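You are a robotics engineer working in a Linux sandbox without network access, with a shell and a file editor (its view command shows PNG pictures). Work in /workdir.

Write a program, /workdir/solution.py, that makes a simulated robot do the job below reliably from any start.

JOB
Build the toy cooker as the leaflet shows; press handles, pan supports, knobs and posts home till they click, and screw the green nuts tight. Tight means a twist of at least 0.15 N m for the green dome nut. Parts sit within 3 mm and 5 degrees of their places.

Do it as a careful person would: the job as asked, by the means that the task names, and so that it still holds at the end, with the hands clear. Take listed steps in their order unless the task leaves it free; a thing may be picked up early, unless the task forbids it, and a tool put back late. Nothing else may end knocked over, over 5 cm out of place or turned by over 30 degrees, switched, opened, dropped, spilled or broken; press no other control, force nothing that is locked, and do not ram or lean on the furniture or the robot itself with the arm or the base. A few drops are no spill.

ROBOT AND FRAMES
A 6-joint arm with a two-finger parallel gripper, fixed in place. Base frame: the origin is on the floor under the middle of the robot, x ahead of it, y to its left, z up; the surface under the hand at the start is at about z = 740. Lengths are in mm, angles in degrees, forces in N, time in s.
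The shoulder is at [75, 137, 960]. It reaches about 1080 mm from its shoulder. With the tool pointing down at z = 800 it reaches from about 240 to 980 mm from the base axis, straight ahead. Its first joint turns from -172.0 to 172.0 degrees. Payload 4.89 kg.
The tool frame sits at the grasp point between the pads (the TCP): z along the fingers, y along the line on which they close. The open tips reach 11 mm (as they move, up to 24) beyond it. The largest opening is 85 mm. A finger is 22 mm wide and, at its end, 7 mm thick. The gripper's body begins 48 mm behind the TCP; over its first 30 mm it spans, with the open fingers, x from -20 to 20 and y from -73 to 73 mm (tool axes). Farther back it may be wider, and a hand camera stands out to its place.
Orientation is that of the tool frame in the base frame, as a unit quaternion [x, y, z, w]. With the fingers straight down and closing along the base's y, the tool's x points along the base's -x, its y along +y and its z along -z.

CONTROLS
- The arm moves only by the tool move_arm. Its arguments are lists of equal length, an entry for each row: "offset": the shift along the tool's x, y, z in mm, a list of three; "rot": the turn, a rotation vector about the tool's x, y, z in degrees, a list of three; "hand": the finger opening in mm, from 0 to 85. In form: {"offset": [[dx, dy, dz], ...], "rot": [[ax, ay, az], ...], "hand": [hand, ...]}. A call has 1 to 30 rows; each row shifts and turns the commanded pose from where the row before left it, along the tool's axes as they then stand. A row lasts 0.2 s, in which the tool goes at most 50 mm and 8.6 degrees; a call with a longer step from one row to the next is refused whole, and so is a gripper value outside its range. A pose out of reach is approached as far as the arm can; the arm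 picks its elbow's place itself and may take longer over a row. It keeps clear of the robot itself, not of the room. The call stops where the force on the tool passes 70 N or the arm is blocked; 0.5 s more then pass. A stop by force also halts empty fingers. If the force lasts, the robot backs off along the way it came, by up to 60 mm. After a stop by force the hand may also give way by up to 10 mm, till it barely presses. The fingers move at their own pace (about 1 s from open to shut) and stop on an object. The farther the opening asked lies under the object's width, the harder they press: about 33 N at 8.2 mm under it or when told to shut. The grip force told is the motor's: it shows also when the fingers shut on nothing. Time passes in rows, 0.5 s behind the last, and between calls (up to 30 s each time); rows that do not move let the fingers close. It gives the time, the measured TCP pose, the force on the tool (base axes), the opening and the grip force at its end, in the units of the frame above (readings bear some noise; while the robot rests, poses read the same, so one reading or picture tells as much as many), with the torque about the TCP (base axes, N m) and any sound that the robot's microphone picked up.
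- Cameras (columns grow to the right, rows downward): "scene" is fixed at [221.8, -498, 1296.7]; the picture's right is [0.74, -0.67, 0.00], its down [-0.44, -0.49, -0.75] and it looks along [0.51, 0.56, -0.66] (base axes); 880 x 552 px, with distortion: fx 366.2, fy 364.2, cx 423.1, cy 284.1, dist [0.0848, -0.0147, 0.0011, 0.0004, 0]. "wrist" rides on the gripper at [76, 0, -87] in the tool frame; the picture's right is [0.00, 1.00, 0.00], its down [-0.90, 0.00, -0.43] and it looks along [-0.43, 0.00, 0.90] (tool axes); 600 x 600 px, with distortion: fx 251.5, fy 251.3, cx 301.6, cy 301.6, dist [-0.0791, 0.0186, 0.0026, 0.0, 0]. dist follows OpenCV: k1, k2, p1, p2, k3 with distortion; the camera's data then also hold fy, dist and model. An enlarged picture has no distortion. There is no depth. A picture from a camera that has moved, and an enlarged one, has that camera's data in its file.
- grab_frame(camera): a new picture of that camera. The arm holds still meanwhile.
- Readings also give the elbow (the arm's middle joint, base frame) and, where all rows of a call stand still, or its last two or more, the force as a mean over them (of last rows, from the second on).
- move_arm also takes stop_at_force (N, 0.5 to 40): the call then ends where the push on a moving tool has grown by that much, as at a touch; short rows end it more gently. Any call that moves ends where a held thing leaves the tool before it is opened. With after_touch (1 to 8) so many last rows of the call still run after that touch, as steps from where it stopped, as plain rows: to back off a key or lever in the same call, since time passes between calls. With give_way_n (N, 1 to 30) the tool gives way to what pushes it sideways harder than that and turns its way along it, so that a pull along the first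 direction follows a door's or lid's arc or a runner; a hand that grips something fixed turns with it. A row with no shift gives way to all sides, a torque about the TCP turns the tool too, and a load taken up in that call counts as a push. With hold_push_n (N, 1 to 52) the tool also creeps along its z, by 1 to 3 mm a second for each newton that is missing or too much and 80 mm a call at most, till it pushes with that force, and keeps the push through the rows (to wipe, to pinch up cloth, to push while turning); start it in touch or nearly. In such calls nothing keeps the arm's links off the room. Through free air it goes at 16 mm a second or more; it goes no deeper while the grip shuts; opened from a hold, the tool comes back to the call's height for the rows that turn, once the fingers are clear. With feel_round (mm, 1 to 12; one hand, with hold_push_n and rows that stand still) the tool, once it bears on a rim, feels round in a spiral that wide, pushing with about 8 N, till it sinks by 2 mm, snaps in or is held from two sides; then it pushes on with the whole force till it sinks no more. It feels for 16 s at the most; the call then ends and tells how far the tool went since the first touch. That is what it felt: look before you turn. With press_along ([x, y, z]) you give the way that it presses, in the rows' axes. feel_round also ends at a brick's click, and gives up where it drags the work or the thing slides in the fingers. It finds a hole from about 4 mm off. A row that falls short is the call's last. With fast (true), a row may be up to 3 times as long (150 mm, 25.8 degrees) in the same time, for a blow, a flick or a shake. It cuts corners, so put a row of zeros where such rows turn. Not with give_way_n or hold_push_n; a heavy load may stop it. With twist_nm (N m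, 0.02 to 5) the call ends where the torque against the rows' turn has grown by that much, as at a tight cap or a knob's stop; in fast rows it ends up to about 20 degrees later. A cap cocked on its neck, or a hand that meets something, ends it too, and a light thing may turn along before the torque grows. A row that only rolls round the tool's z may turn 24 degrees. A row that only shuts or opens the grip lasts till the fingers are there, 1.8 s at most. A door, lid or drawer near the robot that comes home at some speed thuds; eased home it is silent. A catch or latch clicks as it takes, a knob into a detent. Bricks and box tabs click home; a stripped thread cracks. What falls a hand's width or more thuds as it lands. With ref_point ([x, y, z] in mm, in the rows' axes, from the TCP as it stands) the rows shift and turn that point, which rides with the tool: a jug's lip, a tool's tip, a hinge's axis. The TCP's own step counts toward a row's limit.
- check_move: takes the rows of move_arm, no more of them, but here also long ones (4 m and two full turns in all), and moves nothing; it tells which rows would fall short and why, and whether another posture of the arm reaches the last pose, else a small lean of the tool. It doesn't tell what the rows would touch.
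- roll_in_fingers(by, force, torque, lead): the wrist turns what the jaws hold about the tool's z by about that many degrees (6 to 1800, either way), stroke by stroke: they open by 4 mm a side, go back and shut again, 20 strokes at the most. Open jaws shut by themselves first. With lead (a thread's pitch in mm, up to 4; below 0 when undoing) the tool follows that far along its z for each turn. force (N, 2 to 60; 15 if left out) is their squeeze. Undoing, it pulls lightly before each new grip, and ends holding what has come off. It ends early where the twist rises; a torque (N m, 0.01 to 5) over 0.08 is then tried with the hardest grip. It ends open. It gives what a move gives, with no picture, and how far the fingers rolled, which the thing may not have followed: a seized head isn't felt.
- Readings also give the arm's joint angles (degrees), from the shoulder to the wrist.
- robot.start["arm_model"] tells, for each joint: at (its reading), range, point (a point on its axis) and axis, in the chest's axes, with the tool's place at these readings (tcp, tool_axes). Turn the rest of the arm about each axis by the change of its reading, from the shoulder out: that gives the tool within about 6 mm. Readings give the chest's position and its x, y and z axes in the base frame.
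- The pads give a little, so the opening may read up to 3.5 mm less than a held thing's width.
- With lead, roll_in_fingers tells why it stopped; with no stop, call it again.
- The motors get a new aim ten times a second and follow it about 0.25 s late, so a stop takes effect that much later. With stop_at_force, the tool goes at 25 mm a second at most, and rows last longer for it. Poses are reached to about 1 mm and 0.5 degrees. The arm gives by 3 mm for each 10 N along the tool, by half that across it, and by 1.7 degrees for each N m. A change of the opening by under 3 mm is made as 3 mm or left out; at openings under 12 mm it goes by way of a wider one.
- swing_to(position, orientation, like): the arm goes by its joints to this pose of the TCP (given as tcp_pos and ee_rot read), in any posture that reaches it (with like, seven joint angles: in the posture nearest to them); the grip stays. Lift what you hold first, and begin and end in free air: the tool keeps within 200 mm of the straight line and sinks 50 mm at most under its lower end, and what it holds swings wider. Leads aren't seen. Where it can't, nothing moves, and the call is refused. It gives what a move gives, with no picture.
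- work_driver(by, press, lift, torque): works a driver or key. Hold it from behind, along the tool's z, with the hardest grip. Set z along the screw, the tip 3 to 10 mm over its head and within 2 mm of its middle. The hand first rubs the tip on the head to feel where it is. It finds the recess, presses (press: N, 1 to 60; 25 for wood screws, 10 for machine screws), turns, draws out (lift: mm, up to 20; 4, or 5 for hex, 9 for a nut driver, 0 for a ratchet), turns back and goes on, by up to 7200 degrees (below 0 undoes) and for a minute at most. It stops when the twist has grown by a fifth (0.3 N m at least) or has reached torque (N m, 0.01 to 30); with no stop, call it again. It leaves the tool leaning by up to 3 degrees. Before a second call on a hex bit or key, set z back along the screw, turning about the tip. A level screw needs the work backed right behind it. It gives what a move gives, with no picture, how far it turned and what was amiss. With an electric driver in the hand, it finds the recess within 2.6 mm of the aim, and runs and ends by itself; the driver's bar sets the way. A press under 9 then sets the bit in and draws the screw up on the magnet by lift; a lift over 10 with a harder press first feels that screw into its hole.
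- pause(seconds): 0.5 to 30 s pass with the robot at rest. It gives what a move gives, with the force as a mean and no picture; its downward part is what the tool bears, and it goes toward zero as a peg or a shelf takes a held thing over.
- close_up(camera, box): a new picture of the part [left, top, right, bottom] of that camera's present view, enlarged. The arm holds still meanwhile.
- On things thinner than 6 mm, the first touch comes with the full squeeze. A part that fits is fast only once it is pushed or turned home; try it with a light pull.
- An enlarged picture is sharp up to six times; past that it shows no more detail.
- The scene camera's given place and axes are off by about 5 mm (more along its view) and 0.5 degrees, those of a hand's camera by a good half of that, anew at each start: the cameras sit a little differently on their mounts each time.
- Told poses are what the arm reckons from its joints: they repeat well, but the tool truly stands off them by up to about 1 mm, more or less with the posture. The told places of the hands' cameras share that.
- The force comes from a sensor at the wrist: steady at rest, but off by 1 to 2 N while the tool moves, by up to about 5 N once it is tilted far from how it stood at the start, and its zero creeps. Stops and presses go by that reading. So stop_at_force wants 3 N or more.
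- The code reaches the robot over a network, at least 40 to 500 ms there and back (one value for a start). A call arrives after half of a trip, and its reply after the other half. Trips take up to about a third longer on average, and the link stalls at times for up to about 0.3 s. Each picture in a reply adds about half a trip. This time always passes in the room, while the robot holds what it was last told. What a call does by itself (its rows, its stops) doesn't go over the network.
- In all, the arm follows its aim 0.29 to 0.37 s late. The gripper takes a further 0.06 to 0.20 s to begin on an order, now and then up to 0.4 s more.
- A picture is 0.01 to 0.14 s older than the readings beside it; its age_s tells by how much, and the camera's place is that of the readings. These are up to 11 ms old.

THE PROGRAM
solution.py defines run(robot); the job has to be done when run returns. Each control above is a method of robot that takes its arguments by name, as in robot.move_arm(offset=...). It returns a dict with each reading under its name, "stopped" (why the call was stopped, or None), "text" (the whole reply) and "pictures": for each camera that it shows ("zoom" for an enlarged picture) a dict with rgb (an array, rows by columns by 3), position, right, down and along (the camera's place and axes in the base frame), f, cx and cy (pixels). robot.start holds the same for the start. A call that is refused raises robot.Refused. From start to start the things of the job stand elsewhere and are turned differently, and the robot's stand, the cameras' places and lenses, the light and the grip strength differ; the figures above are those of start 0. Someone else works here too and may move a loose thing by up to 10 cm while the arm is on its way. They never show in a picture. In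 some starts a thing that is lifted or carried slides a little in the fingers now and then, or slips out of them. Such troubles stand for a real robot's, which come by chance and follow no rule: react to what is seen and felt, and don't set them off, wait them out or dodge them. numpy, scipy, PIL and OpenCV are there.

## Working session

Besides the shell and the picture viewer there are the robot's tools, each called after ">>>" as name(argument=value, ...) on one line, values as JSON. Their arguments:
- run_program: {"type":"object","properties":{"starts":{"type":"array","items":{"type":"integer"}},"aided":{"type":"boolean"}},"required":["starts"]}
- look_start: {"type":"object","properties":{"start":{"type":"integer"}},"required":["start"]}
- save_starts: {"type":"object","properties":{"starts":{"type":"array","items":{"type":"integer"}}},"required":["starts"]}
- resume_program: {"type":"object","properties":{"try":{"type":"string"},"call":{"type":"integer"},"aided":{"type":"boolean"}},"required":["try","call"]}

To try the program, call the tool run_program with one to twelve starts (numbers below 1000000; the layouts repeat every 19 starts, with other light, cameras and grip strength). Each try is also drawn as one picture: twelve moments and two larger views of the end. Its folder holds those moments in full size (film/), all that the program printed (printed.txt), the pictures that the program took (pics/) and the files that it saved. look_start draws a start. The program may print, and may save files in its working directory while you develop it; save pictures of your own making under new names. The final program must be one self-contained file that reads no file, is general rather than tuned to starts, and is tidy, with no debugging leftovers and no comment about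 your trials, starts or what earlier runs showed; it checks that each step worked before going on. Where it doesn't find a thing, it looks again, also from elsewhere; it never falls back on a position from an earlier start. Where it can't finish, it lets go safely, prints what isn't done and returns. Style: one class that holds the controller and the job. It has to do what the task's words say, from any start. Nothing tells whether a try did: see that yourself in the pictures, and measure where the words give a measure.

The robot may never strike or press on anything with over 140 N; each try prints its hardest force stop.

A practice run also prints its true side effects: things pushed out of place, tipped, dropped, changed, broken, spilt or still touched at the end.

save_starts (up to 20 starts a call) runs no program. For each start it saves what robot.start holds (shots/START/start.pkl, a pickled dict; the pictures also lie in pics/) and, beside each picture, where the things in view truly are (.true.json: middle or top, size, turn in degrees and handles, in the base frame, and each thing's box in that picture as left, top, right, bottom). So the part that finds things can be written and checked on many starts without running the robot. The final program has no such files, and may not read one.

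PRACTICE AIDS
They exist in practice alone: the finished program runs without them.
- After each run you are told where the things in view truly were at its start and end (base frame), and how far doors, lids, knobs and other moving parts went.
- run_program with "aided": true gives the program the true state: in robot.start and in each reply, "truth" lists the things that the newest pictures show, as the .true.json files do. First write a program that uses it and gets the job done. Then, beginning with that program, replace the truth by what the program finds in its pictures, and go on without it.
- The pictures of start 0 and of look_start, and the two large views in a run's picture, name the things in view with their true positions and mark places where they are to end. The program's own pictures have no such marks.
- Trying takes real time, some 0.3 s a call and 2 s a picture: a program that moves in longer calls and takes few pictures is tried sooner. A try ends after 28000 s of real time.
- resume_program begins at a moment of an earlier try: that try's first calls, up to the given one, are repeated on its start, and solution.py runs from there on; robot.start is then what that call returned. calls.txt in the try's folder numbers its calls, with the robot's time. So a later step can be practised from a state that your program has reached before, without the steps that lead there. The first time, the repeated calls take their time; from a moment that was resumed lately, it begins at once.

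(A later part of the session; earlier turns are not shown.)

View /workdir/w/end175.png

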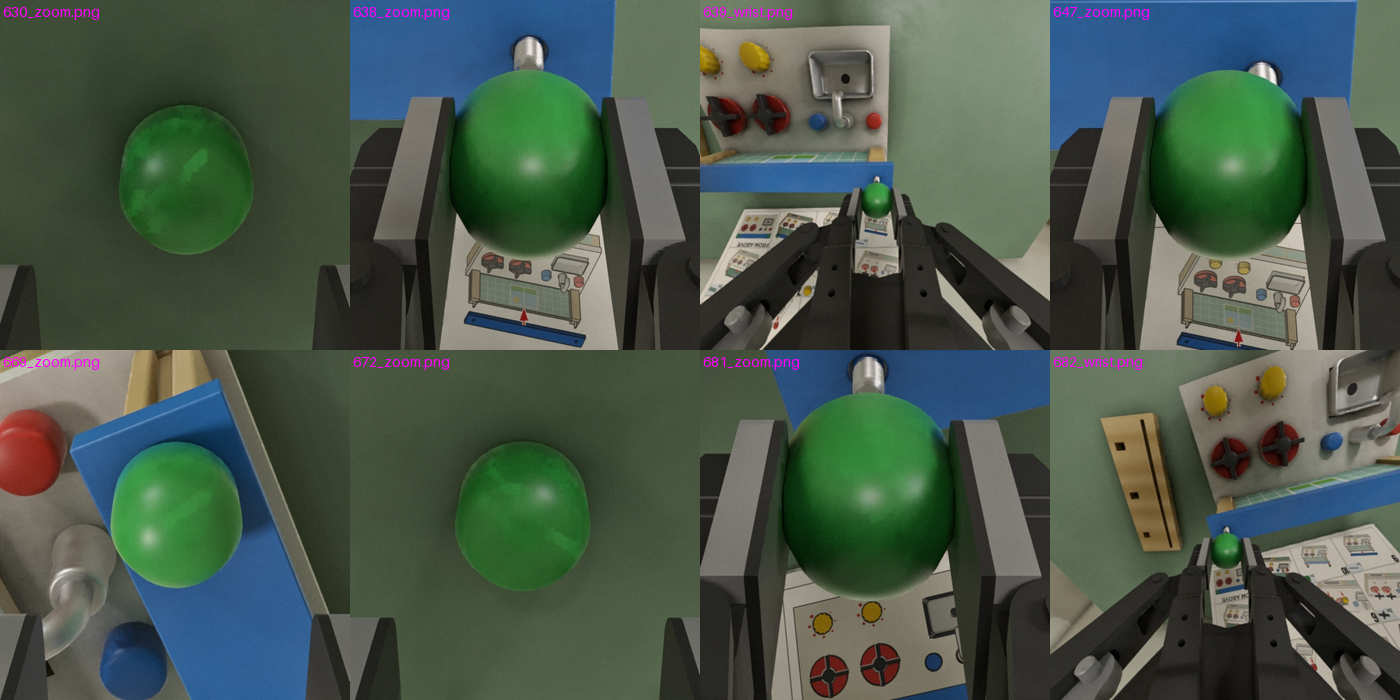

